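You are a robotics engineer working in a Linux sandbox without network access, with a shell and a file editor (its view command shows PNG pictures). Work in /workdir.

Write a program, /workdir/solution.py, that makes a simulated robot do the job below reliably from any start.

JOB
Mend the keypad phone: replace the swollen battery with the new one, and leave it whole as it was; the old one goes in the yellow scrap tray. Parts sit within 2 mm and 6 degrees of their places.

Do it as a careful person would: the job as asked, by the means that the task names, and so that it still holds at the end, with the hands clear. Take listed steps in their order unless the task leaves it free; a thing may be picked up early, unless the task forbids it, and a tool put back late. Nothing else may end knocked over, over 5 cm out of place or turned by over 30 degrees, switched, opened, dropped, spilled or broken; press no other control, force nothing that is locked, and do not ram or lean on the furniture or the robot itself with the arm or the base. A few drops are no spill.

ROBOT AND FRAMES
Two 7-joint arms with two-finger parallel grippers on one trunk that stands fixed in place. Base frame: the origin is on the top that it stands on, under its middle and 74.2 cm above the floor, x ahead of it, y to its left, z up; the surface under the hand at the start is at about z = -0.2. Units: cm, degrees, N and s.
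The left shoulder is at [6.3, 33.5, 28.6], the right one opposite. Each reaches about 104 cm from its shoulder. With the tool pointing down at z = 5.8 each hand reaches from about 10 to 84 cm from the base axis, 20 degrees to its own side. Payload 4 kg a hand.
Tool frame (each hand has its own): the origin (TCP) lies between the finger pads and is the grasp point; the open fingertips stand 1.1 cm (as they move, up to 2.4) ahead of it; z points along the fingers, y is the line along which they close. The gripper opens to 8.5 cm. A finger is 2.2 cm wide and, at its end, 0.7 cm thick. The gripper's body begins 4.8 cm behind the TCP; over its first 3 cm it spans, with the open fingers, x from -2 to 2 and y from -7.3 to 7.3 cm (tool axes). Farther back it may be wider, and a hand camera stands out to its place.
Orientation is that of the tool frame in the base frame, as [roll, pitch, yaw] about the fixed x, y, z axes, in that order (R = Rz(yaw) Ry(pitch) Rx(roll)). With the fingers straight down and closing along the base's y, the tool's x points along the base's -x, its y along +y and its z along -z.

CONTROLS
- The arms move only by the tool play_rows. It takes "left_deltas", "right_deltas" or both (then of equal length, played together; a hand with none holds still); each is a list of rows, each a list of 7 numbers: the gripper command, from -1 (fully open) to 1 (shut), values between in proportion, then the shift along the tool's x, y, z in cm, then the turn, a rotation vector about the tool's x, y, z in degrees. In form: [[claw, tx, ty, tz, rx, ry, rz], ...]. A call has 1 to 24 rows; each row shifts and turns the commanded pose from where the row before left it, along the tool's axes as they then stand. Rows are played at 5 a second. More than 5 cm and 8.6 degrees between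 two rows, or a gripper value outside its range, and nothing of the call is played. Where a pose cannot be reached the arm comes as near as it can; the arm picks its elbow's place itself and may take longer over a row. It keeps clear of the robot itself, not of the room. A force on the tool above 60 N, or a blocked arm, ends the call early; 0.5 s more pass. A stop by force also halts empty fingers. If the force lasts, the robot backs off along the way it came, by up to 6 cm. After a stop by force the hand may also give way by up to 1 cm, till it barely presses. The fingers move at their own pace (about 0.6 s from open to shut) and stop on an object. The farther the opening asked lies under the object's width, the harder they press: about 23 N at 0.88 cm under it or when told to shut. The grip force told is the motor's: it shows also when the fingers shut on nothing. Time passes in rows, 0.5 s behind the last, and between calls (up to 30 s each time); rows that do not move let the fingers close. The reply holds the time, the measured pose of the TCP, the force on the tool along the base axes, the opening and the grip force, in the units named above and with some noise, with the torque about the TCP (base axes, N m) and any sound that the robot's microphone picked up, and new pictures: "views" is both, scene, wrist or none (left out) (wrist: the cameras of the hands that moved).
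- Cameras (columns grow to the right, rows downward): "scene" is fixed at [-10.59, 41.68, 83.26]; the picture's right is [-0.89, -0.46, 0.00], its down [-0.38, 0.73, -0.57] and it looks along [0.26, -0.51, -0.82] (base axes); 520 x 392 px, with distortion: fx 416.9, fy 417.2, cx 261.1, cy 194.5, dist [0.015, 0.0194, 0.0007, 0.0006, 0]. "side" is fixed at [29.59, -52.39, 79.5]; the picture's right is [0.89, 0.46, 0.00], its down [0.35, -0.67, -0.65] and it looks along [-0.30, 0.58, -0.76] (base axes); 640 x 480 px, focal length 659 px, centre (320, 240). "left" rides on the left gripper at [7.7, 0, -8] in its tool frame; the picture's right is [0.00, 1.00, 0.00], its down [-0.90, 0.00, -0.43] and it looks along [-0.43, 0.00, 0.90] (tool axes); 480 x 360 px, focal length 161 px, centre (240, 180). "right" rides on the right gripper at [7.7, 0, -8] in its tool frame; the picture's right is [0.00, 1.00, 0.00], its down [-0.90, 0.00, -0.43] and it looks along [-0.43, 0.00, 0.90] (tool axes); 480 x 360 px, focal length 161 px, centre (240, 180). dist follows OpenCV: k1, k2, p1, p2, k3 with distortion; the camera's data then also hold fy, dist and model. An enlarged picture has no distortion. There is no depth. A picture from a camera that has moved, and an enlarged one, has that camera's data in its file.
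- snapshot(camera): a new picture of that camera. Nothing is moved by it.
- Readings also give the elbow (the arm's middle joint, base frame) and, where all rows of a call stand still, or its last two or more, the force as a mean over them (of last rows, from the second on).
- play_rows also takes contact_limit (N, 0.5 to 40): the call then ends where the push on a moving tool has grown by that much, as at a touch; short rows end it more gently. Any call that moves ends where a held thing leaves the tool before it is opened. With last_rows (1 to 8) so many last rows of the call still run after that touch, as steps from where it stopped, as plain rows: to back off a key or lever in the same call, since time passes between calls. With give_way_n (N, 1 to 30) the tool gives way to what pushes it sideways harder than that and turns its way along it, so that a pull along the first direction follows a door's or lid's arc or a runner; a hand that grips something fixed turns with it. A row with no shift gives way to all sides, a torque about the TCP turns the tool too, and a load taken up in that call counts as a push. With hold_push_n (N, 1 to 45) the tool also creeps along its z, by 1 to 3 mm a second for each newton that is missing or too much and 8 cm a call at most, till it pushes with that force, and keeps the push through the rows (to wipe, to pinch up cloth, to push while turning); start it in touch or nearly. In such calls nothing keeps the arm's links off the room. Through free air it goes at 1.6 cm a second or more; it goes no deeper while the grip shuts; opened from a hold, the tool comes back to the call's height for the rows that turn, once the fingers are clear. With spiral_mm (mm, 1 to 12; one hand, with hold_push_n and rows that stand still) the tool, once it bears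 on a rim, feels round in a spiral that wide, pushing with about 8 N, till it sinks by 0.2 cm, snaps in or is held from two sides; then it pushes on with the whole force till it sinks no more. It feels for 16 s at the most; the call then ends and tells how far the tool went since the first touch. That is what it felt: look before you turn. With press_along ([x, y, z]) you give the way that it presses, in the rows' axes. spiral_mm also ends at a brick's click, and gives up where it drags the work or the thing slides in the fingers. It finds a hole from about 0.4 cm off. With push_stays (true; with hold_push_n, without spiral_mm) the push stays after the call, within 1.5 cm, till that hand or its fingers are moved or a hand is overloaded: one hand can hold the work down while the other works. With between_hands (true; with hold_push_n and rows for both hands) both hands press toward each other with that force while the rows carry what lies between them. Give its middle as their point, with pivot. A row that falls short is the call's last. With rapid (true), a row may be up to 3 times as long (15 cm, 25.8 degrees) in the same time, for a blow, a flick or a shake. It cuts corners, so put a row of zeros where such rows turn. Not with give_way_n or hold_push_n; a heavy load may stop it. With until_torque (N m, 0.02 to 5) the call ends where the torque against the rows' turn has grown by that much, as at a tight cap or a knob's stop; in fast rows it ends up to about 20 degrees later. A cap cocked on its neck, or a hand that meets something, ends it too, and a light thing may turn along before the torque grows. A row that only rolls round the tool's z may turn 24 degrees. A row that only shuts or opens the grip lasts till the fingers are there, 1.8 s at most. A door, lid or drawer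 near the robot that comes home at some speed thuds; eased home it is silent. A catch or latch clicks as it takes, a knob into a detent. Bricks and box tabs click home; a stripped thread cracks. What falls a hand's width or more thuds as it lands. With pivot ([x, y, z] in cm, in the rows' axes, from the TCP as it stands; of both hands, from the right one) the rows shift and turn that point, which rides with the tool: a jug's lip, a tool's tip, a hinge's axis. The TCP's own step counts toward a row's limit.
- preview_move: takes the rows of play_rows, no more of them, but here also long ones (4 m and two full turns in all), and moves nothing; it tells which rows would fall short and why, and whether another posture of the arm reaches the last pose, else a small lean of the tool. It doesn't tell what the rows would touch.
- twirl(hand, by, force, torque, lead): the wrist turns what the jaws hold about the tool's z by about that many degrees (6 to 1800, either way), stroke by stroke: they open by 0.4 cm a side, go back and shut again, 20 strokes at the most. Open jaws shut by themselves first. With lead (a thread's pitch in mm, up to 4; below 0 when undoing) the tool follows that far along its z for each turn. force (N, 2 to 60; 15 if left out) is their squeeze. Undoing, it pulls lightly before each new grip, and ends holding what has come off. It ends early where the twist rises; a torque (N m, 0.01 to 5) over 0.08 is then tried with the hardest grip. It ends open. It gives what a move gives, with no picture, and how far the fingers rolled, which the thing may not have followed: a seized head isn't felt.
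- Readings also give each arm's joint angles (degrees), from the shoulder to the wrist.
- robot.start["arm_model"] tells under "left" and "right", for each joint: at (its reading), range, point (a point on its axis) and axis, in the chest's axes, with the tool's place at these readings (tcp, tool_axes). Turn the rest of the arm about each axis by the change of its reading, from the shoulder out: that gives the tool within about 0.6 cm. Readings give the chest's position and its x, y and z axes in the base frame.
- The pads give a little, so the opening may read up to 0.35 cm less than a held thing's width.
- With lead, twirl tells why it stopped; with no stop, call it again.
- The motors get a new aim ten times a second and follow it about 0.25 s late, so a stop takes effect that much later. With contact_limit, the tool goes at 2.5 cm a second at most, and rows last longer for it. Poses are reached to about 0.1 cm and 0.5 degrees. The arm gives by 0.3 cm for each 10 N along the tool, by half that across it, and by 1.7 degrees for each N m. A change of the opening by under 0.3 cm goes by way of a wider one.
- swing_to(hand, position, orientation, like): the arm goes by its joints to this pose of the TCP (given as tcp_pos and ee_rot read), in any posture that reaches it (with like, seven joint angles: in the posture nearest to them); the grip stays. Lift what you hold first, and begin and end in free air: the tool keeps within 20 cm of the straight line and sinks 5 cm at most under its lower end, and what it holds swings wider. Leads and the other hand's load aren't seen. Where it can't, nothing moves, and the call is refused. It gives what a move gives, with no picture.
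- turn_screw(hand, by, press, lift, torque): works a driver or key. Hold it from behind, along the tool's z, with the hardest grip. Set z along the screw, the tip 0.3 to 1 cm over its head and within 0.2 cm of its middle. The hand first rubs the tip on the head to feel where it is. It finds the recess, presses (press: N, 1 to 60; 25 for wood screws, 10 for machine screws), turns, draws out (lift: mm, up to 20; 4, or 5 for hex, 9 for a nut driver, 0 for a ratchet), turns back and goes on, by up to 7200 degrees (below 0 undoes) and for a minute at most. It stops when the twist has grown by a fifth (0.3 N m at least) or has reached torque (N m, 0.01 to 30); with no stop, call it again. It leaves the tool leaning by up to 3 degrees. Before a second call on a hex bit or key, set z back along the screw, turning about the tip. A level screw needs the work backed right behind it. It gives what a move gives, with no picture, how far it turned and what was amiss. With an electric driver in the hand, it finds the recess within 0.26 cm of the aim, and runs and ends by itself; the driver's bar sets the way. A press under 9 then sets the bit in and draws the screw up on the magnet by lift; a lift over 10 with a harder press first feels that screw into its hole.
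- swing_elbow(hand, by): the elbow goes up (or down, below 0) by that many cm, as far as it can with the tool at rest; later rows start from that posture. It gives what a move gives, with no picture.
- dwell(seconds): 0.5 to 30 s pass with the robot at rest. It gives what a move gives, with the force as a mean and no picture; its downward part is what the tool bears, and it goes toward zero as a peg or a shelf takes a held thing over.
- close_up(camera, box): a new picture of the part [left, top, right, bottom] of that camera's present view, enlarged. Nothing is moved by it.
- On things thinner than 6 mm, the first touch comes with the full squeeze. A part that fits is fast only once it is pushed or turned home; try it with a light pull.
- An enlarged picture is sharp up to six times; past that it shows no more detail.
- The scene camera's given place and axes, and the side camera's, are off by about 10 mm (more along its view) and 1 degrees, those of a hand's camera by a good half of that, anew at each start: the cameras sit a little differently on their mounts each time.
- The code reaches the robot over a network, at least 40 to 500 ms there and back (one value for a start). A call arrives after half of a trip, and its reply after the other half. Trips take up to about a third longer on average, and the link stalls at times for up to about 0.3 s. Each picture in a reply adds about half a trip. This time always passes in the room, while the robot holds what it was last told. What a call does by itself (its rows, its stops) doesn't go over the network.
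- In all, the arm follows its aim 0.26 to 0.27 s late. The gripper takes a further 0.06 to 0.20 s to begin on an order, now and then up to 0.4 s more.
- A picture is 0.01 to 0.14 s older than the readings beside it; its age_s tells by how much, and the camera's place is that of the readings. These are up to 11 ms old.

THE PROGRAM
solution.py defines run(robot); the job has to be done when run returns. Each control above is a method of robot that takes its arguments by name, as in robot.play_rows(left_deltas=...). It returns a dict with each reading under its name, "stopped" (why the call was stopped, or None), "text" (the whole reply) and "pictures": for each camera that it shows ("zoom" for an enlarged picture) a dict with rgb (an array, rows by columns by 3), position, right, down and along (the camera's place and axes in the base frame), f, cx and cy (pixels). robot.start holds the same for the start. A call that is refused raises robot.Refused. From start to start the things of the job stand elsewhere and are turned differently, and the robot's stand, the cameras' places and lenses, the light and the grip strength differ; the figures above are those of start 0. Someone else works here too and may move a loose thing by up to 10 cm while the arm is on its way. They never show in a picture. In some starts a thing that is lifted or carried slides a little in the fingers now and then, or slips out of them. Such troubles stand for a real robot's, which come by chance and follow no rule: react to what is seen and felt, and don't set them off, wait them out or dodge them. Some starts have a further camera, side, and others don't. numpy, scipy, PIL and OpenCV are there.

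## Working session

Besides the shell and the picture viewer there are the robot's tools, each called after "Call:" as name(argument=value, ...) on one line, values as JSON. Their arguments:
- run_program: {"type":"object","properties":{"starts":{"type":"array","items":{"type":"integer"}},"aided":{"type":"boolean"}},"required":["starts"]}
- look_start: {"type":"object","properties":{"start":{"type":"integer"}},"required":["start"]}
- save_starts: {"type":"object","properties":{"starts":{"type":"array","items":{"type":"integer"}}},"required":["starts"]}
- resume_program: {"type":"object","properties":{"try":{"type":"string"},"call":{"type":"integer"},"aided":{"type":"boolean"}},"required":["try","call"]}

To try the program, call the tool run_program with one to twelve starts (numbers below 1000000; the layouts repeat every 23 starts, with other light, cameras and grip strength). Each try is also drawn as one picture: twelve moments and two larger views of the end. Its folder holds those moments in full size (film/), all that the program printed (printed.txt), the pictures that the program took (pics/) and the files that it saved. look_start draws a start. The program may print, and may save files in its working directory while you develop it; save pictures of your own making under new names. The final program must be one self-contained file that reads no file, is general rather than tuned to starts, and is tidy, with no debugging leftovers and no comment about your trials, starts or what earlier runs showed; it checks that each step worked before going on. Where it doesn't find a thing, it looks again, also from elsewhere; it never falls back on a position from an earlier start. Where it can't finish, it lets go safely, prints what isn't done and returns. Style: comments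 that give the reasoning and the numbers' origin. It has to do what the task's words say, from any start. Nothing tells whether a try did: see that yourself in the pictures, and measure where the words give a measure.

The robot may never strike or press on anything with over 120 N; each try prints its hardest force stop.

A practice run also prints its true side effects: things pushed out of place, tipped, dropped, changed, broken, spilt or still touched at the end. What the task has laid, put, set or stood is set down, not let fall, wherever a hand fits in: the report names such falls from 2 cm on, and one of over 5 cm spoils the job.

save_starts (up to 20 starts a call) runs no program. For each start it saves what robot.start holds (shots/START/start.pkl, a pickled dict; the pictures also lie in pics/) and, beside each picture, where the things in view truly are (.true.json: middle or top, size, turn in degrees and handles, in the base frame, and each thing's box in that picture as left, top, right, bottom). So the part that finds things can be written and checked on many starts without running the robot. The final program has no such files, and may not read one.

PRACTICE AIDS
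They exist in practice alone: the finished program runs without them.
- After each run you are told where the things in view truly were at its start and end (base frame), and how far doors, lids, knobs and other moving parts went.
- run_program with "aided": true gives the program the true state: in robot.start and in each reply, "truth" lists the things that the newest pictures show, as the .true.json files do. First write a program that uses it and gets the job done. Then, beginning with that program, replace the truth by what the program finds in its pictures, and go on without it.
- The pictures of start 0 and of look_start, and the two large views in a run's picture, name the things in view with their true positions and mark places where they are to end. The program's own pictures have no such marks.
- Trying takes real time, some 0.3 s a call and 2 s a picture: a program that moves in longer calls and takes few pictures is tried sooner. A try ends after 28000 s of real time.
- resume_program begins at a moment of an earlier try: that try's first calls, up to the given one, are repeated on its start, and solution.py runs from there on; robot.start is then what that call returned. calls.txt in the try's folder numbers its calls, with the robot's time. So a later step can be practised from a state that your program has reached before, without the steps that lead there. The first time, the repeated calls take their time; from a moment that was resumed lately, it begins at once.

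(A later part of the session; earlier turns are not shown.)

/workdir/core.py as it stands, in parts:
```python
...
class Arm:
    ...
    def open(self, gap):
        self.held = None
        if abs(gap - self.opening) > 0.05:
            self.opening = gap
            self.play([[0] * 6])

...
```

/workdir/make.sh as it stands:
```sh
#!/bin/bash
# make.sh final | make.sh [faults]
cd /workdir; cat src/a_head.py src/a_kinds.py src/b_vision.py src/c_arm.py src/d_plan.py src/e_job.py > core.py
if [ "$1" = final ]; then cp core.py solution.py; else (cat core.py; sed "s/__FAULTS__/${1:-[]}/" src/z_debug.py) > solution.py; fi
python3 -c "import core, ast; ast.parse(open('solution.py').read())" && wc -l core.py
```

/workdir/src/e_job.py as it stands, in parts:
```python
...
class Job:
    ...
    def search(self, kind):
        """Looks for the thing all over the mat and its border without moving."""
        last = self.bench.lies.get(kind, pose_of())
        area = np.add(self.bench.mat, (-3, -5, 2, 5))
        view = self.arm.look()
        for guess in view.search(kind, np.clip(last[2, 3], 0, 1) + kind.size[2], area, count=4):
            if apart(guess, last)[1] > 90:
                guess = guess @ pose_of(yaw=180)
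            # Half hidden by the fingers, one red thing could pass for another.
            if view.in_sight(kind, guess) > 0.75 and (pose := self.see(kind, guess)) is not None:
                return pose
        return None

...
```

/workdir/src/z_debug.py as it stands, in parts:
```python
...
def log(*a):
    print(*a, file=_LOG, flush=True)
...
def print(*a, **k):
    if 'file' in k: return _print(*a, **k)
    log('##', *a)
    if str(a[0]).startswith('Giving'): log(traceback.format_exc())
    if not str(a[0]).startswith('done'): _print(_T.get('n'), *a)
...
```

```bash
cd /workdir; sed -n 301,600p src/e_job.py; cat src/z_debug.py
```

```text
    def persist(self, step):
        """Runs a step, and after a setback runs it again; each begins with a new look."""
        for attempt in range(TRIES):
            try:
                if attempt and self.arm is not None:
                    self.heed_catch()
                    self.let_go()
                return step()
            except Dropped as drop:
                print(drop)
                self.bench.lies[drop.kind] = pose_of(*drop.pose[:2, 3], yaw=heading(drop.pose))
            except Setback as setback:
                print(setback)
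        raise GiveUp(f'{TRIES} attempts failed')

    def withdraw(self):
        try:
            if self.arm is not None:
                self.let_go()
                self.park()
        except Setback as setback:
            print(setback)

    # ------------------------------------------------------------ the phone's place

    def suits(self, pose, wanted, but=()):
        """Whether the hands have room for all the work on a phone at this pose."""
        bench, left, right = self.bench, self.left, self.right
        parts = [self.phone, *but]
        holder = left.stance_for(pose @ HOLDER)
        needs = [(right, COVER, COVER_SEAT @ grip_pose(COVER)), (right, PHONE, PULL_GRIP),
                 (left, NEW_BATTERY, BAY @ grip_pose(NEW_BATTERY))]
        for arm, kind, grip in needs:
            stance = arm.stance_for(pose @ grip)
            if bench.room(arm, [backed(stance), stance], open_gap(kind, grip), parts) < wanted:
                return False
        return self.phone is OPEN_PHONE or bench.room(left, [*self.holder_way(holder), holder], HOLDER_GAP, parts) > wanted

    def note_home(self):
        if self.home is None:
            self.home = levelled(self.bench.lies[self.phone])

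    def move_phone(self, goals):
        if not goals:
            raise Setback('there is no free place for the phone')
        goal = self.take(self.phone, lambda: goals, [self.left, self.right], self.phone.grips)
        self.set_down(self.carry(goal))
        if apart(self.find(self.phone), goal)[0] > 1.5:
            raise Setback('the phone does not lie where it was put')

    def present_phone(self, but=()):
        """Brings the phone to a place that suits the hands, unless it lies at one."""
        lies = self.bench.lies
        if not self.suits(lies[self.phone], TIGHT, but):
            self.note_home()
            for kind in (COVER, NEW_BATTERY):
                if kind in lies and level_gap(kind, lies[kind], PHONE, WORK_PLACES[0]) < 1.1:
                    self.shift_aside(kind)
            free = [place for place in WORK_PLACES if self.bench.is_free(self.phone, place, 1.0)]
            roomy = itertools.islice((place for place in free if self.suits(place, ROOMY)), 2)
            self.move_phone(list(roomy) or [place for place in free if self.suits(place, 2 * TIGHT)])

    # ------------------------------------------------------------ the steps

    def look_round(self):
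        for arm in (self.right, self.left):
            if arm is not self.arm:
                # A hand may start close over the leaflet, and a swing can dip by 5 cm or more.
                if arm.stance[0] > PARK[0] + 3:
                    arm.follow([np.r_[PARK[0], arm.stance[1], PARK[2] + 7, arm.stance[3:]]])
                arm.swing(mirrored(PARK, arm))
        self.call_in(self.left)
        self.survey(PHONE, TRAY, NEW_BATTERY)
        self.bench.mat = find_mat(self.arm.look())
        battery = self.bench.lies[NEW_BATTERY]
        if battery[2, 3] > STAND.floor / 2:
            self.bench.lies[STAND] = pose_of(*battery[:2, 3], yaw=heading(battery))

    @staticmethod
    def holder_way(holder):
        """The left hand comes in from high beyond the lens, so that it never nears the right."""
        near = raised(backed(holder, 2.5), 1.0)
        return [raised(backed(holder, 6), 10) + [0, 10, 0, 0, 0, 0], raised(backed(holder, 6), 2), near]

    def pull_cover(self):
        """Grips the cover, holds the body down with the other hand and pulls till the catch gives."""
        left, right, bench = self.left, self.right, self.bench
        self.survey(PHONE)
        self.present_phone()
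        self.call_in(right)
        self.survey(PHONE)
        if not (self.suits(bench.lies[PHONE], TIGHT) and self.grasp(Move(PHONE, right, PULL_GRIP))):
            raise Setback('the phone no longer lies at the work place')
        phone = bench.lies[PHONE]
        holder = left.stance_for(phone @ HOLDER)
        way = self.holder_way(holder)
        left.open(HOLDER_GAP)
        left.swing(way[0])
        try:
            if left.follow([*way[1:], raised(holder, 0.8)], step=0.8, contact_limit=10):
                raise Setback('the left hand met something on its way in')
            if abs(left.lower(holder, force=3)) > 0.4:
                raise Setback("the left hand did not find the phone's top")
            # The catch gives at about 6 N. The pull has the longer lever, so the phone would tip
            # under a light hold. Once the cover is free, the right hand feels next to nothing.
            for force in (20, 27, 34):
                depth = left.hold_down(force)
                right.nudge(0.5 * UP)
                pull = -right.reading('force')[2]
                left.nudge(depth * UP)
                if pull < 2.5:
                    break
                right.nudge(-0.5 * UP)
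            else:
                raise Setback('the cover did not come off')
            self.note_phone(OPEN_PHONE)
        finally:
            left.follow([raised(backed(left.stance, 1.0), 0.3), *way[::-1]], step=1.5)
            left.swing(mirrored(PARK, left))

    def open_phone(self):
        """Leaves the phone open, with the cover flat on the mat and clear of it."""
        lies = self.bench.lies
        if self.phone is PHONE:
            self.pull_cover()
            self.lay_aside()
        self.survey(COVER, OPEN_PHONE)
        for _ in range(6):
            if level_gap(COVER, lies[COVER], OPEN_PHONE, lies[OPEN_PHONE]) > 1 and lies[COVER][2, 3] < 0.25:
                return
            self.shift_aside(COVER)
        raise Setback('the cover is still in the way')

    def is_scrapped(self):
        """Whichever way it lies, the battery turns a tenth or more of the tray's floor grey."""
        self.travel(mirrored(LOOKOUTS[0], self.arm))
        tray = self.find(TRAY)
        return self.arm.look(TRAY, tray).share('grey', tray, patch((-5.2, 5.2), (-4, 4), 1.0, 25)) > 0.05

    def scrap_old_battery(self):
        bench = self.bench

        def places():
            tray, turn = bench.lies[TRAY], heading(bench.lies[OLD_BATTERY])
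            return [pose_of(*apply(tray, [x, y, 0])[:2], TRAY.floor, yaw=turn + change)
                    for x, y in ((0, 0), (1.5, 0), (-1.5, 0), (0, 1), (0, -1))
                    for change in (-30, 0, -60, 30, -90, 60, 90, -120, 120)]

        def find_battery():
            bench.lies.setdefault(OLD_BATTERY, bench.lies[OPEN_PHONE] @ BAY)
            bench.bay_filled = False
            return self.find(OLD_BATTERY)
        self.open_phone()
        if not self.is_scrapped():
            arms = [self.right, self.left]
            if (apart(find_battery(), bench.lies[OPEN_PHONE] @ BAY)[0] < 0.3
                    and bench.plan(OLD_BATTERY, places(), arms, OLD_BATTERY.grips) is None):
                del bench.lies[OLD_BATTERY]    # it rides along in the bay
                self.present_phone()
                find_battery()
            place = self.take(OLD_BATTERY, places, arms, OLD_BATTERY.grips)
            tray = bench.lies[TRAY]
            stance = self.carry(place)
            if self.see(TRAY, tray) is None or apart(bench.lies[TRAY], tray)[0] > 1:
                raise Setback('the tray is not where it was')
            self.set_down(stance)
            if not self.is_scrapped():
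                raise Setback('the swollen battery is not in the tray')
        bench.lies.pop(OLD_BATTERY, None)

    def fetch(self, kind, seat, arms):
        """Takes up a part for the open phone, level and by its middle, so that it can be pressed home."""
        def seats():
            return [self.bench.lies[OPEN_PHONE] @ seat]
        self.open_phone()
        self.find(kind)
        if self.bench.plan(kind, seats(), arms, kind.grips[:1]) is None:
            self.present_phone(but=[kind])
        self.take(kind, seats, arms, kind.grips[:1])
        if not self.bench.rests_flat(kind):
            raise Setback(f'the {kind.name} did not lie flat')

    def line_up(self, seat):
        """Holds the part over its seat in the phone and returns the stance that seats it. How it
        sits in the fingers is seen 2.5 cm short of there, where no red lies behind its edges."""
        arm, kind, bench = self.arm, self.arm.held, self.bench
        self.carry(bench.lies[OPEN_PHONE] @ seat @ pose_of(2.5))
        view = arm.look(kind, arm.held_pose, margin=1.5)
        part, match = fit(HELD_BATTERY if kind is NEW_BATTERY else kind, arm.held_pose, [view], GRIPPED, reach=1.0)
        if match < 0.6:
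            raise Setback(f'the {kind.name} is not clearly seen in the fingers')
        arm.grip = np.linalg.inv(part) @ arm.tool
        self.carry(bench.lies[OPEN_PHONE] @ seat)
        view = arm.look(OPEN_PHONE, bench.lies[OPEN_PHONE], margin=1.5)
        view.hide(kind, arm.held_pose)
        phone, match = fit(OPEN_PHONE, bench.lies[OPEN_PHONE], [view], LYING, reach=0.6)
        if match < 0.5:
            raise Setback('the phone is not where it was')
        bench.lies[OPEN_PHONE] = phone
        return arm.stance_for(phone @ seat @ arm.grip)

    def press_home(self, stance):
        """Lowers the part and presses it with some 10 N, which lets the chamfers draw it in.
        Returns how far it stands proud: on the rim that is 0.35 cm or more."""
        if self.arm.lower(stance) < -0.45:
            raise Setback('there is no seat under the part')
        self.arm.nudge(-0.35 * UP)
        return self.arm.stance[2] - stance[2]

    def insert_new_battery(self):
        self.fetch(NEW_BATTERY, BAY, [self.left, self.right])
        if not any(self.press_home(self.line_up(BAY @ pose_of(along))) < 0.18 for along in (0, 0.12, -0.12)):
            raise Setback('the new battery stays on the rim of the bay')
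        self.arm.nudge(0.25 * UP)
        self.release()
        seat = self.find(OPEN_PHONE) @ BAY
        shift, turn = apart(self.find(NEW_BATTERY), seat)
        if shift > 0.3 or turn > 4 or tilt(self.bench.lies[NEW_BATTERY]) > FLAT:
            raise Setback('the new battery does not lie in the bay')
        del self.bench.lies[NEW_BATTERY]
        self.bench.bay_filled = True

    def phone_hangs_on(self):
        """Lifts the cover a little. If the catch has taken, the whole phone's outline comes along;
        the cover alone gives two thirds of it."""
        self.arm.nudge(1.6 * UP)
        pose = self.arm.held_pose @ np.linalg.inv(COVER_SEAT)
        return fit(PHONE, pose, [self.arm.look(PHONE, pose, margin=1.5)], STEADY, reach=0.4)[1] > 0.82

    def put_cover_on(self):
        if self.mended:
            return
        self.fetch(COVER, COVER_SEAT, [self.right, self.left])
        arm = self.arm
        # Short of its seat the cover rides on the rim; beyond it, it sinks and can be slid home.
        for along in (0.05, 0.15, 0.25):
            stance = self.line_up(COVER_SEAT @ pose_of(along))
            if self.press_home(stance) > 0.2 and self.link.catch != 'snap':
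                continue
            if self.link.catch != 'snap':
                arm.nudge(0.25 * UP - 0.4 * self.bench.lies[OPEN_PHONE][:3, 0])
                arm.nudge(-0.25 * UP)
            down = arm.stance
            if self.phone_hangs_on():
                self.note_phone(PHONE)
                self.mended = True
                return self.set_down(down)
        raise Setback('the cover does not click')

    def put_phone_back(self):
        """Brings the phone to where it came from, by way of the work place if need be, or close to there."""
        bench = self.bench

        def reachable(goals):
            free = [goal for goal in goals if bench.gaps(PHONE, goal)[1:].min() > 0.2]
            return free if free and bench.plan(PHONE, free, [self.left, self.right], PHONE.grips) else None
        self.put_cover_on()
        self.survey(PHONE)
        if self.home is not None:
            if not reachable([self.home]):
                self.present_phone()
            if goals := reachable([self.home]) or reachable(itertools.islice(bench.free_places(PHONE, self.home, 1.5, [0]), 12)):
                self.move_phone(goals)
            else:
                print('there is no way back to where the phone lay; it stays at the work place')
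        if self.link.catch == 'pop':
            raise Setback('the cover has sprung off its catch')


def run(robot):
    job = Job(robot)
    steps = [('find the things', job.look_round),
             ('take the cover off', job.open_phone),
             ('put the swollen battery in the tray', job.scrap_old_battery),
             ('put the new battery in', job.insert_new_battery),
             ('put the cover on', job.put_cover_on),
             ('put the phone back', job.put_phone_back),
             ('clear the hands away', job.park)]
    for index, (name, step) in enumerate(steps):
        try:
            job.persist(step)
        except Exception as why:    # whatever it was, the hand must not be left holding or pressing
            print(f'Giving up ({why!r}). Not done:', '; '.join(name for name, _ in steps[index:]))
            job.withdraw()
            return
        print('done:', name)


# ================= development logging only =================
import pickle, time as _time, traceback, sys
np.set_printoptions(precision=2, suppress=True, linewidth=200)
_LOG = open('log.txt', 'w'); _SHOTS = []; _T = {}
def log(*a):
    print(*a, file=_LOG, flush=True)
def _p(pose):
    return 'None' if pose is None else '(%.2f %.2f %.2f | %.1f %.1f %.1f)' % (*pose[:3, 3], *Rotation.from_matrix(pose[:3, :3]).as_euler('xyz', degrees=True))
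_NAMES = {'phone': 'red keypad phone', 'open phone': 'red keypad phone', 'cover': 'battery cover', 'scrap tray': 'yellow scrap tray'}
def _truth(kind):
    t = _T.get('truth', {}).get(_NAMES.get(kind.name, kind.name))
    return '' if t is None else 'TRUE (%.1f %.1f %.1f | tilt %s yaw %s)' % (*t['centre'][:2], t['foot_top_z'][0], t['tilt'], t['yaw'])
_call = Link.call
def call(self, control, **k):
    r = _call(self, control, **k); _T['n'] = _T.get('n', 0) + 1
    if 'truth' in r and r.get('pictures'): _T['truth'] = {t['name']: t for t in r['truth']}
    if control == 'close_up': _T['pic'] = r['pictures']['zoom']; return r
    h = k.get('hand') or ('left' if 'left_deltas' in k else 'right')
    extra = [l for l in r['text'].split('\n') if not l.startswith(('time', 'left_', 'right_', 'chest', 'left joints', 'right joints', 'stops so', 'stopped in'))]
    log('  %d %.0fs %s %s' % (_T['n'], r['time'], h[0], control[:5]), *r[h + '_tcp_pos'], '|', *r[h + '_ee_rot'], '|F', r[h + '_force'][2], '|g', r[h + '_finger_gap'], r[h + '_finger_force'], '|J', *[int(v) for v in r[h + '_joint angles']], '|ex', int(r[h + '_elbow'][0]),
        (r['stopped'] or '').replace('the force on the tool changed by as much as was asked', 'touch').split('; the comm')[0][:150], *extra)
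    _T['ex'] = max(_T.get('ex', 0), r[h + '_elbow'][0])
    return r
Link.call = call
_look = Arm.look
def look(self, kind=None, pose=None, **k):
    v = _look(self, kind, pose, **k)
    pic = dict(_T['pic']); pic['rgb'] = cv2.imencode('.png', pic['rgb'])[1]
    _SHOTS.append(dict(pic=pic, tool=v.tool, gap=v.gap, mount=self.mount, arm=self.name, kind=kind and kind.name, pose=pose, held=self.held and self.held.name, grip=self.grip, truth=_T.get('truth'), call=_T['n'], fits=[]))
    log('  %d LOOK #%d' % (_T['n'], len(_SHOTS) - 1), kind and kind.name)
    return v
Arm.look = look
_recognise = recognise
def recognise(kind, guess, view):
    _T['quiet'] = True; pose = _recognise(kind, guess, view); _T['quiet'] = False
    log('    SEE', kind.name, _p(pose), _truth(kind), '' if pose is None else 'match %.2f signs %s' % (_fit(kind, pose, [view], (1e-3,) * 6, .2)[1], np.array([view.share(c, pose, s) for c, s, _, _ in kind.signs])))
    _SHOTS[-1]['fits'].append((kind.name, pose))
    return pose
_fit = fit
def fit(kind, guess, views, spread, reach=0.8):
    pose, match = _fit(kind, guess, views, spread, reach)
    if not _T.get('quiet'):
        log('    FIT', kind.name, _p(pose), 'from', _p(guess), _truth(kind), 'match %.2f' % match, 'shows %.2f' % views[0].shows(kind, pose)); _SHOTS[-1]['fits'].append((kind.name, pose))
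    return pose, match
_calibrate = calibrate
def calibrate(kind, views, poses):
    m, p, mis = _calibrate(kind, views, poses); log('    CAL', _p(m), _p(p), _truth(kind), 'misfit %.3f' % mis); return m, p, mis
def _wrap(cls, name, show=lambda r: r):
    f = getattr(cls, name)
    def g(self, *a, **k):
        t = _time.process_time(); r = f(self, *a, **k); log('   ', name.upper(), show(r), '%.1fs' % (_time.process_time() - t)); return r
    setattr(cls, name, g)
_wrap(Bench, 'plan', lambda m: m and (m.arm.name, _p(m.grip), _p(m.goal)))
_wrap(Bench, 'plan_drag', lambda m: m and (m.arm.name, _p(m.grip), _p(m.goal))); _wrap(Bench, 'spare_place', _p); _wrap(Bench, 'plan_clearing', lambda m: m and (m.kind.name, m.arm.name, _p(m.grip), _p(m.goal))); _wrap(Job, 'is_scrapped')
_wrap(Arm, 'lower'); _wrap(Arm, 'hold_down'); _wrap(Job, 'press_home'); _wrap(Job, 'phone_hangs_on')
import random
FAULTS = __FAULTS__
_rnd = random.SystemRandom(); _MINE = {}
for group in FAULTS:
    name, n, lo, hi = _rnd.choice(group); _MINE[name, n] = _rnd.uniform(lo, hi)
_carry = Job.carry
def carry(self, goal):
    arm = self.arm; kind = arm.held; n = _T[kind.name] = _T.get(kind.name, 0) + 1
    if (kind.name, n) not in _MINE: return _carry(self, goal)
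    way = self.bench.route(arm, kind, arm.grip, arm.stance, arm.stance_for(goal @ arm.grip))[0]
    k = int(round(_MINE[kind.name, n] * (len(way) - 1)))
    arm.follow(way[:1], step=0.4); arm.follow(way[:k + 1], step=1.5)
    print('INJECT', kind.name, n, '%.2f' % _MINE[kind.name, n], _p(arm.held_pose))
    arm.open(kind.width_in(arm.grip) + 0.9)
    raise Dropped(kind, arm.held_pose)
Job.carry = carry
_print = print
def print(*a, **k):
    if 'file' in k: return _print(*a, **k)
    log('##', *a)
    if str(a[0]).startswith('Giving'): log(traceback.format_exc())
    if not str(a[0]).startswith('done'): _print(_T.get('n'), *a)
_run = run
def run(robot):
    t = _time.process_time()
    try: _run(robot)
    except Exception: _print(traceback.format_exc()[-700:]); log(traceback.format_exc())
    _print('cpu %.0f looks %d elbow %.0f' % (_time.process_time() - t, len(_SHOTS), _T['ex']))
    pickle.dump(_SHOTS, open('shots.pkl', 'wb'))
_fetch = Job.fetch
def fetch(self, kind, seat, arms):
    how = _MINE.pop(('lean ' + kind.name, 0), None), _MINE.pop(('drag ' + kind.name, 0), None)
    if how[0] is not None:
        self.open_phone(); self.find(kind); keep = kind.grips
        g = [g for g in keep if g.lean]; _rnd.shuffle(g); kind.grips = (*g,)
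        _gp = grip_pose
        globals()['grip_pose'] = lambda k, turn=0, grip=None: _gp(k, turn, grip or (keep[0] if k is kind else None))
        print('INJECT lean', kind.name)
        try: self.shift_aside(kind)
        finally: kind.grips = keep; globals()['grip_pose'] = _gp
    if how[1] is not None:
        self.open_phone(); self.find(kind)
        if self.bench.lies[kind][2, 3] > .5: self.shift_aside(kind)
        print('INJECT drag', kind.name, _p(self.bench.lies[kind])); self.drag(self.bench.plan_drag(kind, [self.left, self.right])); print('aimed', _p(self.bench.lies[kind])); self.survey(kind); print('got', _p(self.bench.lies[kind]))
    return _fetch(self, kind, seat, arms)
Job.fetch = fetch
_carry2 = Job.carry
def carry(self, goal):
    arm = self.arm; kind = arm.held; b = self.bench
    if _MINE.pop(('hem ' + kind.name, 0), None) is None: return _carry2(self, goal)
    a = b.lies[kind]; arms = [self.right, self.left]; rng = np.random.default_rng(); _T['hush'] = True
    for _ in range(3000):
        p = pose_of(*(np.array([12.9, -0.8]) + rng.normal(size=2) * 1.0), yaw=heading(a) + rng.normal() * 15)
        b.lies[kind] = p
        if 0.15 < b.gaps(kind, p)[1:].min() < 0.6 and b.route(arm, kind, arm.grip, arm.stance, arm.stance_for(p @ arm.grip))[1] > 0.1 and not b.plan(kind, [p], arms, kind.grips) and not b.plan_drag(kind, arms): break
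    _carry(self, p)
    arm.follow([raised(arm.stance, 1.75 - arm.held_pose[2, 3] + 0.1)], step=0.3, contact_limit=3)
    print('INJECT hem', kind.name, _p(arm.held_pose))
    arm.open(kind.width_in(arm.grip) + 0.9)
    raise Dropped(kind, arm.held_pose)
Job.carry = carry
```

```bash
cd /workdir; ls; ls tries 2>/dev/null | tail -20; cat /tmp/l.sh /tmp/leaf.py
```

```text
build.sh
core.py
e1.py
e10.py
e11.py
e12.py
e13.py
e14.py
e15.py
e16.py
e17.py
e2.py
e3.py
e4.py
e5.py
e6.py
e7.py
e8.py
e9.py
geo.py
kin.py
lib.py
make.sh
mont.py
opt.py
pics
runs
shots
solution.py
src
start0
tri.py
#!/bin/bash
# run from to
awk -v a=$2 -v b=$3 '/^  [0-9]+ /{n=$1} n>=a&&n<=b' /workdir/runs/$1/log.txt | sed -e 's/ hardest press.*//' -e 's/ play_//' -e 's/|J.*|ex/|ex/' -e 's/stopped in row \([0-9]*\) ([a-z]* hand):/\1/' | cut -c1-${4:-170}
import sys,pickle,glob
for d in sorted(glob.glob('/workdir/runs/%s*'%sys.argv[1])):
    try: S=pickle.load(open(d+'/shots.pkl','rb'))
    except Exception: continue
    last={}
    for i,s in enumerate(S):
        for n,t in (s['truth'] or {}).items():
            if n in ('leaflet','yellow scrap tray','enamel mug','bench supply'):
                c=t['centre']
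                if n in last and max(abs(a-b) for a,b in zip(c,last[n][0]))>0.15: print(d[-12:],n,last[n],'->',c,'call',s['call'])
                last[n]=(c,s['call'])
```

```bash
cd /workdir; ls runs | wc -l; ls runs | tail -5; cat > /tmp/nb.py <<'E'
import sys,pickle,glob,re
# first truths of the new battery in each run until it is first held: did it ever change while z stayed 1.5?
for d in sorted(glob.glob('/workdir/runs/0*')):
    try: L=open(d+'/log.txt').read()
    except Exception: continue
    seen=[]
    for m in re.finditer(r'SEE new battery .*? TRUE \(([-\d.]+) ([-\d.]+) ([-\d.]+) \| tilt (\S+) yaw (\S+)\)',L):
        t=tuple(float(v) for v in m.groups()[:3])
        if not seen or max(abs(a-b) for a,b in zip(t,seen[-1]))>0.3: seen.append(t)
    if len(seen)>2: print(d[-14:],seen[:4])
E
python3 /tmp/nb.py | tail -40
```

```text
155
049_start129
049_start130
049_start131
051_start129
051_start143
ns/036_start69 [(12.5, -17.0, 1.2), (13.6, -12.7, 0.0), (5.0, -9.5, 0.0), (4.3, 0.1, 0.0)]
ns/036_start71 [(12.5, -17.0, 1.2), (13.5, -15.9, 1.2), (16.1, -6.3, 0.9)]
ns/036_start74 [(12.5, -17.0, 1.2), (13.1, -13.7, 0.0), (4.3, -13.3, 0.0), (5.6, -8.0, 0.0)]
ns/037_start69 [(12.5, -17.0, 1.2), (14.7, -8.6, 1.3), (15.8, -5.8, 0.9)]
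ns/037_start70 [(12.5, -17.0, 1.2), (13.7, -10.0, 0.0), (3.9, -16.1, 0.0), (15.9, -6.3, 0.9)]
ns/037_start71 [(12.5, -17.0, 1.2), (14.5, -11.0, 0.3), (4.1, -15.8, 0.0), (16.2, -6.1, 0.9)]
ns/037_start75 [(12.5, -17.0, 1.2), (12.6, -16.1, 1.2), (16.2, -6.2, 0.9)]
ns/038_start72 [(12.5, -17.0, 1.2), (15.2, -7.7, 0.9), (16.3, -6.8, 0.9)]
ns/038_start76 [(12.5, -17.0, 1.2), (14.6, -11.5, 0.3), (4.2, -16.1, 0.0), (16.4, -6.0, 0.9)]
ns/038_start79 [(12.5, -17.0, 1.2), (14.0, -10.9, 0.3), (4.1, -15.5, 0.0), (15.9, -5.7, 0.9)]
ns/039_start76 [(12.5, -17.0, 1.2), (14.1, -11.5, 0.3), (4.3, -15.9, 0.0), (16.0, -6.1, 0.9)]
ns/039_start78 [(12.5, -17.0, 1.2), (14.7, -9.6, 1.3), (15.2, -9.8, 1.3), (15.9, -6.3, 0.9)]
ns/039_start80 [(12.5, -17.0, 1.2), (15.4, -7.9, 0.9), (16.4, -6.8, 0.9)]
ns/039_start81 [(12.5, -17.0, 1.2), (13.7, -10.0, 0.2), (3.9, -16.0, 0.0), (15.9, -5.8, 0.9)]
ns/039_start83 [(12.5, -17.0, 1.2), (16.3, -5.9, 0.9), (15.9, -5.9, 0.9)]
ns/040_start93 [(12.5, -17.0, 1.2), (14.5, -7.4, 0.9), (14.9, -8.5, 0.9), (15.9, -6.4, 0.9)]
s/041_start102 [(12.5, -17.0, 1.2), (4.8, -16.8, 0.0), (3.3, -18.7, 0.0), (16.3, -6.4, 0.9)]
s/041_start103 [(12.5, -17.0, 1.2), (4.7, -16.8, 0.0), (2.5, -17.8, 0.0), (16.7, -6.4, 0.9)]
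s/041_start104 [(12.5, -17.0, 1.2), (5.0, -16.6, 0.0), (16.0, -6.3, 0.9)]
s/041_start105 [(12.5, -17.0, 1.2), (4.7, -16.6, 0.0), (2.3, -16.6, 0.0), (16.1, -6.3, 0.9)]
s/041_start106 [(12.5, -17.0, 1.2), (4.8, -16.9, 0.0), (3.3, -18.9, 0.0), (16.2, -5.8, 0.9)]
ns/041_start85 [(12.5, -17.0, 1.2), (4.6, -16.8, 0.0), (15.9, -6.0, 0.9)]
s/042_start107 [(12.5, -17.0, 1.2), (13.1, -13.1, 0.0), (4.9, -15.6, 0.0), (15.9, -6.0, 0.9)]
s/042_start117 [(12.5, -17.0, 1.2), (14.9, -11.1, 0.3), (4.5, -15.9, 0.0), (15.9, -5.9, 0.9)]
s/046_start101 [(12.5, -17.0, 1.2), (13.9, -7.7, 1.3), (19.9, -14.8, 0.0), (16.1, -6.4, 0.9)]
s/046_start120 [(12.5, -17.0, 1.2), (12.5, -16.5, 1.2), (16.2, -6.3, 0.9)]
s/046_start125 [(12.5, -17.0, 1.2), (15.4, -5.7, 0.9), (19.9, -13.7, 0.0), (16.2, -5.9, 0.9)]
s/048_start112 [(12.5, -17.0, 1.2), (14.0, -10.7, 0.3), (19.7, -13.8, 0.0), (16.0, -6.3, 0.9)]
```

```bash
cd /workdir; sed -i 's/view.in_sight(kind, guess) > 0.75/view.in_sight(kind, guess) > 0.9/' src/e_job.py; grep -n "in_sight" src/*.py; ./make.sh "[[('cover',1,0.05,0.7),('cover',2,0.5,1.0)],[('swollen battery',1,0.1,0.8)],[('new battery',1,0.0,1.0)],[('phone',1,0.2,1)]]"
```

```text
src/b_vision.py:75:    def in_sight(self, kind, pose):
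src/e_job.py:104:            if view.in_sight(kind, guess) > 0.9 and (pose := self.see(kind, guess)) is not None:
1596 core.py
```

Call:
run_program(starts=[143,144,145,146,147,148], aided=true)

```text
start 143: the program ran to its end; ended at 766 s after 386 calls; force stops 0; side effects: none; picture: runs/052_start143/film.png
truly, at the start (base frame, cm): red keypad phone middle [9.9, -0.4, 0.9], turned -93.0 degrees; new battery middle [12.5, -17.0, 1.5], turned -90.0 degrees; battery cover middle [9.8, -2.0, 1.3], turned -93.0 degrees; scrap top [4.8, 14.5, 0.4], turned -104.0 degrees; enamel mug middle [37.0, -31.0, 3.8], turned -125.0 degrees; leaflet middle [34.8, 2.5, 13.1], turned -89.0 degrees; bench supply middle [12.9, -51.5, 6.6], turned -90.0 degrees
truly, at the end (base frame, cm): red keypad phone middle [10.0, -0.5, 0.9], turned -92.0 degrees; new battery middle [9.9, -1.9, 1.2], turned -92.0 degrees; battery cover middle [9.9, -2.1, 1.3], turned -92.0 degrees; swollen battery middle [4.7, 14.7, 0.7], turned -163.0 degrees; scrap top [4.8, 14.5, 0.4], turned -104.0 degrees; enamel mug middle [37.0, -31.0, 3.8], turned -125.0 degrees; bench supply middle [12.9, -51.5, 6.6], turned -90.0 degrees; sticky notes middle [35.0, 48.0, 0.3], turned -73.0 degrees; leaflet middle [34.8, 2.5, 13.1], turned -89.0 degrees; yellow scrap tray middle [4.8, 14.5, 1.5], turned -104.0 degrees; back shell middle [4.2, 57.5, 1.4], turned -90.0 degrees; red plug middle [-5.5, -47.0, 0.3], turned 0.0 degrees
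55 INJECT phone 1 0.44 (12.70 -2.69 0.59 | -0.0 -0.1 -102.9)
56 the phone slipped out of the fingers
142 INJECT swollen battery 1 0.51 (16.41 6.63 1.37 | -0.1 0.0 -134.2)
143 the swollen battery slipped out of the fingers
197 INJECT new battery 1 0.20 (12.75 -15.31 1.89 | 0.0 0.0 -95.2)
198 the new battery slipped out of the fingers
212 the new battery did not lie flat
273 INJECT cover 2 0.71 (17.05 -4.55 2.21 | -0.0 0.1 -116.2)
274 the cover slipped out of the fingers
301 the fingers closed to 3.6 cm, not on the cover
cpu 125 looks 132 elbow 28

start 144: the program ran to its end; ended at 664 s after 352 calls; force stops 0; side effects: none; picture: runs/052_start144/film.png
truly, at the start (base frame, cm): red keypad phone middle [14.0, 6.6, 0.9], turned -105.0 degrees; new battery middle [12.5, -17.0, 1.5], turned -90.0 degrees; battery cover middle [13.6, 5.1, 1.3], turned -105.0 degrees; scrap top [3.5, 15.5, 0.4], turned -91.0 degrees; leaflet middle [32.6, 1.3, 13.1], turned -90.0 degrees; sticky notes middle [35.0, 48.0, 0.3], turned -73.0 degrees; enamel mug middle [37.0, -31.0, 3.8], turned -125.0 degrees; yellow scrap tray middle [3.5, 15.5, 1.5], turned -91.0 degrees
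truly, at the end (base frame, cm): red keypad phone middle [14.1, 6.6, 0.9], turned -105.0 degrees; new battery middle [13.7, 5.1, 1.2], turned -106.0 degrees; battery cover middle [13.7, 5.1, 1.3], turned -105.0 degrees; swollen battery middle [3.5, 15.7, 0.7], turned -179.0 degrees; scrap top [3.5, 15.5, 0.4], turned -91.0 degrees; enamel mug middle [37.0, -31.0, 3.8], turned -125.0 degrees; bench supply middle [12.9, -51.5, 6.6], turned -90.0 degrees; sticky notes middle [35.0, 48.0, 0.3], turned -73.0 degrees; leaflet middle [32.6, 1.3, 13.1], turned -90.0 degrees; yellow scrap tray middle [3.5, 15.5, 1.5], turned -91.0 degrees; back shell middle [4.2, 57.5, 1.4], turned -90.0 degrees; red plug middle [-5.5, -47.0, 0.3], turned 0.0 degrees
40 the phone slipped out of the fingers
132 INJECT swollen battery 1 0.76 (8.83 11.48 3.48 | -0.1 0.3 -138.1)
133 the swollen battery slipped out of the fingers
183 INJECT new battery 1 0.64 (14.27 -11.33 2.33 | 0.0 -0.3 -106.1)
184 the new battery slipped out of the fingers
198 the new battery did not lie flat
261 INJECT cover 2 0.85 (15.39 -6.61 2.26 | -0.2 -0.3 -114.4)
262 the cover slipped out of the fingers
cpu 72 looks 113 elbow 28

start 145: the program ran to its end; ended at 553 s after 323 calls; force stops 0; side effects: none; picture: runs/052_start145/film.png
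truly, at the start (base frame, cm): red keypad phone middle [10.9, -0.5, 0.9], turned -81.0 degrees; new battery middle [12.5, -17.0, 1.5], turned -90.0 degrees; battery cover middle [11.1, -2.1, 1.3], turned -81.0 degrees; scrap top [2.7, 14.1, 0.4], turned -81.0 degrees; leaflet middle [33.8, 2.7, 13.1], turned -93.0 degrees; enamel mug middle [37.0, -31.0, 3.8], turned -125.0 degrees; bench supply middle [12.9, -51.5, 6.6], turned -90.0 degrees
truly, at the end (base frame, cm): red keypad phone middle [10.9, -0.4, 0.9], turned -81.0 degrees; new battery middle [11.2, -1.9, 1.2], turned -81.0 degrees; battery cover middle [11.2, -2.0, 1.3], turned -81.0 degrees; swollen battery middle [2.9, 14.1, 0.7], turned -104.0 degrees; scrap top [2.7, 14.1, 0.4], turned -81.0 degrees; enamel mug middle [37.0, -31.0, 3.8], turned -125.0 degrees; bench supply middle [12.9, -51.5, 6.6], turned -90.0 degrees; sticky notes middle [35.0, 48.0, 0.3], turned -73.0 degrees; leaflet middle [33.8, 2.7, 13.1], turned -93.0 degrees; back shell middle [4.2, 57.5, 1.4], turned -90.0 degrees; yellow scrap tray middle [2.7, 14.1, 1.5], turned -81.0 degrees; red plug middle [-5.5, -47.0, 0.3], turned 0.0 degrees
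43 INJECT phone 1 0.90 (16.63 -4.69 1.70 | -0.4 0.1 -115.1)
44 the phone slipped out of the fingers
95 INJECT cover 1 0.55 (17.10 0.41 2.38 | -0.0 -0.1 -111.8)
96 the cover slipped out of the fingers
147 INJECT swollen battery 1 0.25 (16.48 2.49 2.24 | -0.2 -0.1 -118.0)
148 the swollen battery slipped out of the fingers
204 INJECT new battery 1 0.25 (13.11 -15.01 1.86 | -0.0 0.1 -94.7)
205 the new battery slipped out of the fingers
220 the new battery did not lie flat
cpu 70 looks 102 elbow 28

start 146: the program ran to its end; ended at 660 s after 397 calls; force stops 0; side effects: none; picture: runs/052_start146/film.png
truly, at the start (base frame, cm): red keypad phone middle [11.8, -4.9, 0.9], turned -97.0 degrees; new battery middle [12.5, -17.0, 1.5], turned -90.0 degrees; battery cover middle [11.6, -6.5, 1.3], turned -97.0 degrees; scrap top [9.2, 18.5, 0.4], turned -116.0 degrees; leaflet middle [33.2, 3.6, 13.1], turned -89.0 degrees; enamel mug middle [37.0, -31.0, 3.8], turned -125.0 degrees; bench supply middle [12.9, -51.5, 6.6], turned -90.0 degrees
truly, at the end (base frame, cm): red keypad phone middle [11.9, -4.9, 0.9], turned -98.0 degrees; new battery middle [11.6, -6.4, 1.2], turned -98.0 degrees; battery cover middle [11.7, -6.5, 1.3], turned -98.0 degrees; swollen battery middle [9.3, 18.5, 0.7], turned 168.0 degrees; scrap top [9.3, 18.5, 0.4], turned -115.0 degrees; enamel mug middle [37.0, -31.0, 3.8], turned -125.0 degrees; bench supply middle [12.9, -51.5, 6.6], turned -90.0 degrees; sticky notes middle [35.0, 48.0, 0.3], turned -73.0 degrees; yellow scrap tray middle [9.3, 18.5, 1.5], turned -115.0 degrees; leaflet middle [33.2, 3.6, 13.1], turned -89.0 degrees; back shell middle [4.2, 57.5, 1.4], turned -90.0 degrees; red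 plug middle [-5.5, -47.0, 0.3], turned 0.0 degrees
42 INJECT phone 1 0.34 (14.57 -4.71 1.77 | 0.1 -0.1 -101.5)
43 the phone slipped out of the fingers
105 INJECT cover 1 0.58 (17.30 1.51 2.25 | 0.0 0.0 -114.9)
106 the cover slipped out of the fingers
158 INJECT swollen battery 1 0.14 (16.45 -4.31 2.35 | 0.0 0.0 -130.7)
159 the swollen battery slipped out of the fingers
182 the tray is not where it was
253 INJECT new battery 1 0.95 (15.11 -8.26 2.33 | -0.0 -0.2 -114.5)
254 the new battery slipped out of the fingers
cpu 86 looks 129 elbow 28

start 147: the program ran to its end; ended at 558 s after 342 calls; force stops 0; side effects: none; picture: runs/052_start147/film.png
truly, at the start (base frame, cm): red keypad phone middle [13.0, -3.4, 0.9], turned -127.0 degrees; new battery middle [12.5, -17.0, 1.5], turned -90.0 degrees; battery cover middle [12.0, -4.7, 1.3], turned -127.0 degrees; scrap top [8.6, 13.8, 0.4], turned -86.0 degrees; leaflet middle [32.7, -0.2, 13.1], turned -91.0 degrees; enamel mug middle [37.0, -31.0, 3.8], turned -125.0 degrees; bench supply middle [12.9, -51.5, 6.6], turned -90.0 degrees; yellow scrap tray middle [8.6, 13.8, 1.5], turned -86.0 degrees
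truly, at the end (base frame, cm): red keypad phone middle [13.1, -3.4, 0.9], turned -127.0 degrees; new battery middle [12.2, -4.6, 1.2], turned -127.0 degrees; battery cover middle [12.1, -4.7, 1.3], turned -127.0 degrees; swollen battery middle [8.6, 14.1, 0.7], turned -157.0 degrees; scrap top [8.6, 13.8, 0.4], turned -86.0 degrees; enamel mug middle [37.0, -31.0, 3.8], turned -125.0 degrees; bench supply middle [12.9, -51.5, 6.6], turned -90.0 degrees; sticky notes middle [35.0, 48.0, 0.3], turned -73.0 degrees; yellow scrap tray middle [8.6, 13.8, 1.5], turned -86.0 degrees; leaflet middle [32.7, -0.2, 13.1], turned -91.0 degrees; back shell middle [4.2, 57.5, 1.4], turned -90.0 degrees; red plug middle [-5.5, -47.0, 0.3], turned 0.0 degrees
42 INJECT phone 1 0.80 (15.59 -4.26 0.60 | -0.1 -0.4 -118.3)
43 the phone slipped out of the fingers
103 INJECT cover 1 0.56 (17.79 0.86 2.35 | 0.0 -0.1 -115.0)
104 the cover slipped out of the fingers
156 the swollen battery slipped out of the fingers
206 the new battery slipped out of the fingers
249 the new battery slipped out of the fingers
cpu 66 looks 105 elbow 28

start 148: the program ran to its end; ended at 624 s after 346 calls; force stops 0; side effects: none; picture: runs/052_start148/film.png
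truly, at the start (base frame, cm): red keypad phone middle [11.7, -2.5, 0.9], turned -61.0 degrees; new battery middle [12.5, -17.0, 1.5], turned -90.0 degrees; battery cover middle [12.4, -3.9, 1.3], turned -61.0 degrees; scrap top [10.5, 16.1, 0.4], turned -101.0 degrees; leaflet middle [33.2, 1.0, 13.1], turned -92.0 degrees; enamel mug middle [37.0, -31.0, 3.8], turned -125.0 degrees; yellow scrap tray middle [10.5, 16.1, 1.5], turned -101.0 degrees
truly, at the end (base frame, cm): red keypad phone middle [11.7, -2.4, 0.9], turned -61.0 degrees; new battery middle [12.4, -3.8, 1.2], turned -61.0 degrees; battery cover middle [12.4, -3.8, 1.3], turned -61.0 degrees; swollen battery middle [10.4, 16.2, 0.7], turned -141.0 degrees; scrap top [10.5, 16.1, 0.4], turned -101.0 degrees; enamel mug middle [37.0, -31.0, 3.8], turned -125.0 degrees; bench supply middle [12.9, -51.5, 6.6], turned -90.0 degrees; sticky notes middle [35.0, 48.0, 0.3], turned -73.0 degrees; yellow scrap tray middle [10.5, 16.1, 1.5], turned -101.0 degrees; leaflet middle [33.2, 1.0, 13.1], turned -92.0 degrees; back shell middle [4.2, 57.5, 1.4], turned -90.0 degrees; red plug middle [-5.5, -47.0, 0.3], turned 0.0 degrees
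40 INJECT phone 1 0.77 (15.25 -4.58 0.95 | 0.1 -0.1 -101.5)
41 the phone slipped out of the fingers
131 INJECT swollen battery 1 0.64 (14.95 8.47 3.51 | 0.0 -0.1 -134.5)
132 the swollen battery slipped out of the fingers
182 INJECT new battery 1 0.28 (13.31 -14.49 2.35 | -0.3 -0.3 -97.1)
183 the new battery slipped out of the fingers
198 the new battery did not lie flat
258 INJECT cover 2 0.74 (16.00 -4.91 2.37 | 0.2 0.2 -129.2)
259 the cover slipped out of the fingers
cpu 81 looks 113 elbow 28
```

```bash
cd /workdir; cat /tmp/sub.py; awk 'length>120{print FILENAME":"FNR": "length": "$0}' src/a_head.py src/a_kinds.py src/b_vision.py src/c_arm.py src/d_plan.py src/e_job.py
```

```text
import glob
def sub(*args):
    a,b=args[-2:]
    hits=[(f,open(f).read()) for f in glob.glob('/workdir/src/*.py')]
    hits=[(f,s) for f,s in hits if a in s]
    if len(hits)!=1 or hits[0][1].count(a)!=1: print('!!! NO UNIQUE MATCH',[(f,s.count(a)) for f,s in hits],a[:90]); return
    f,s=hits[0]; open(f,'w').write(s.replace(a,b))
src/a_kinds.py:102: 126:                    upturned=(('grey', LABEL_FACE, 1, 0.8), ('gold', np.vstack([CONTACTS, CONTACTS * [-1, -1, 1]]), -1, 0.03)))
src/c_arm.py:123: 122:             stopped = self.link.call('play_rows', **{f'{self.name}_deltas': rows[first:first + 24]}, **options)['stopped']
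src/d_plan.py:16: 125:         grid = np.array(list(itertools.product(*[np.linspace(a, b, int((b - a) / spacing) + 2) for a, b in zip(low, high)])))
src/d_plan.py:153: 125:         return -1.0 if any(self.distance(other, closing).min() < -0.15 for other in self.lies if other is not kind) else room
src/d_plan.py:165: 124:                          *[level_gap(kind, pose, other, there) for other, there in self.lies.items() if other is not kind]])
src/d_plan.py:183: 128:         cost = np.hypot(x - near[0, 3], y - near[1, 3]) + abs(turn) / 20 + 3 * kind.is_part * np.maximum(16 - np.hypot(x, y), 0)
src/d_plan.py:249: 121:                         and any(self.room_to_grip(arm, kind, place, grip_pose(kind, turn)) > wanted for turn in (0, 180))
src/e_job.py:337: 123:         return self.phone is OPEN_PHONE or bench.room(left, [*self.holder_way(holder), holder], HOLDER_GAP, parts) > wanted
src/e_job.py:562: 129:             if goals := reachable([self.home]) or reachable(itertools.islice(bench.free_places(PHONE, self.home, 1.5, [0]), 12)):
```

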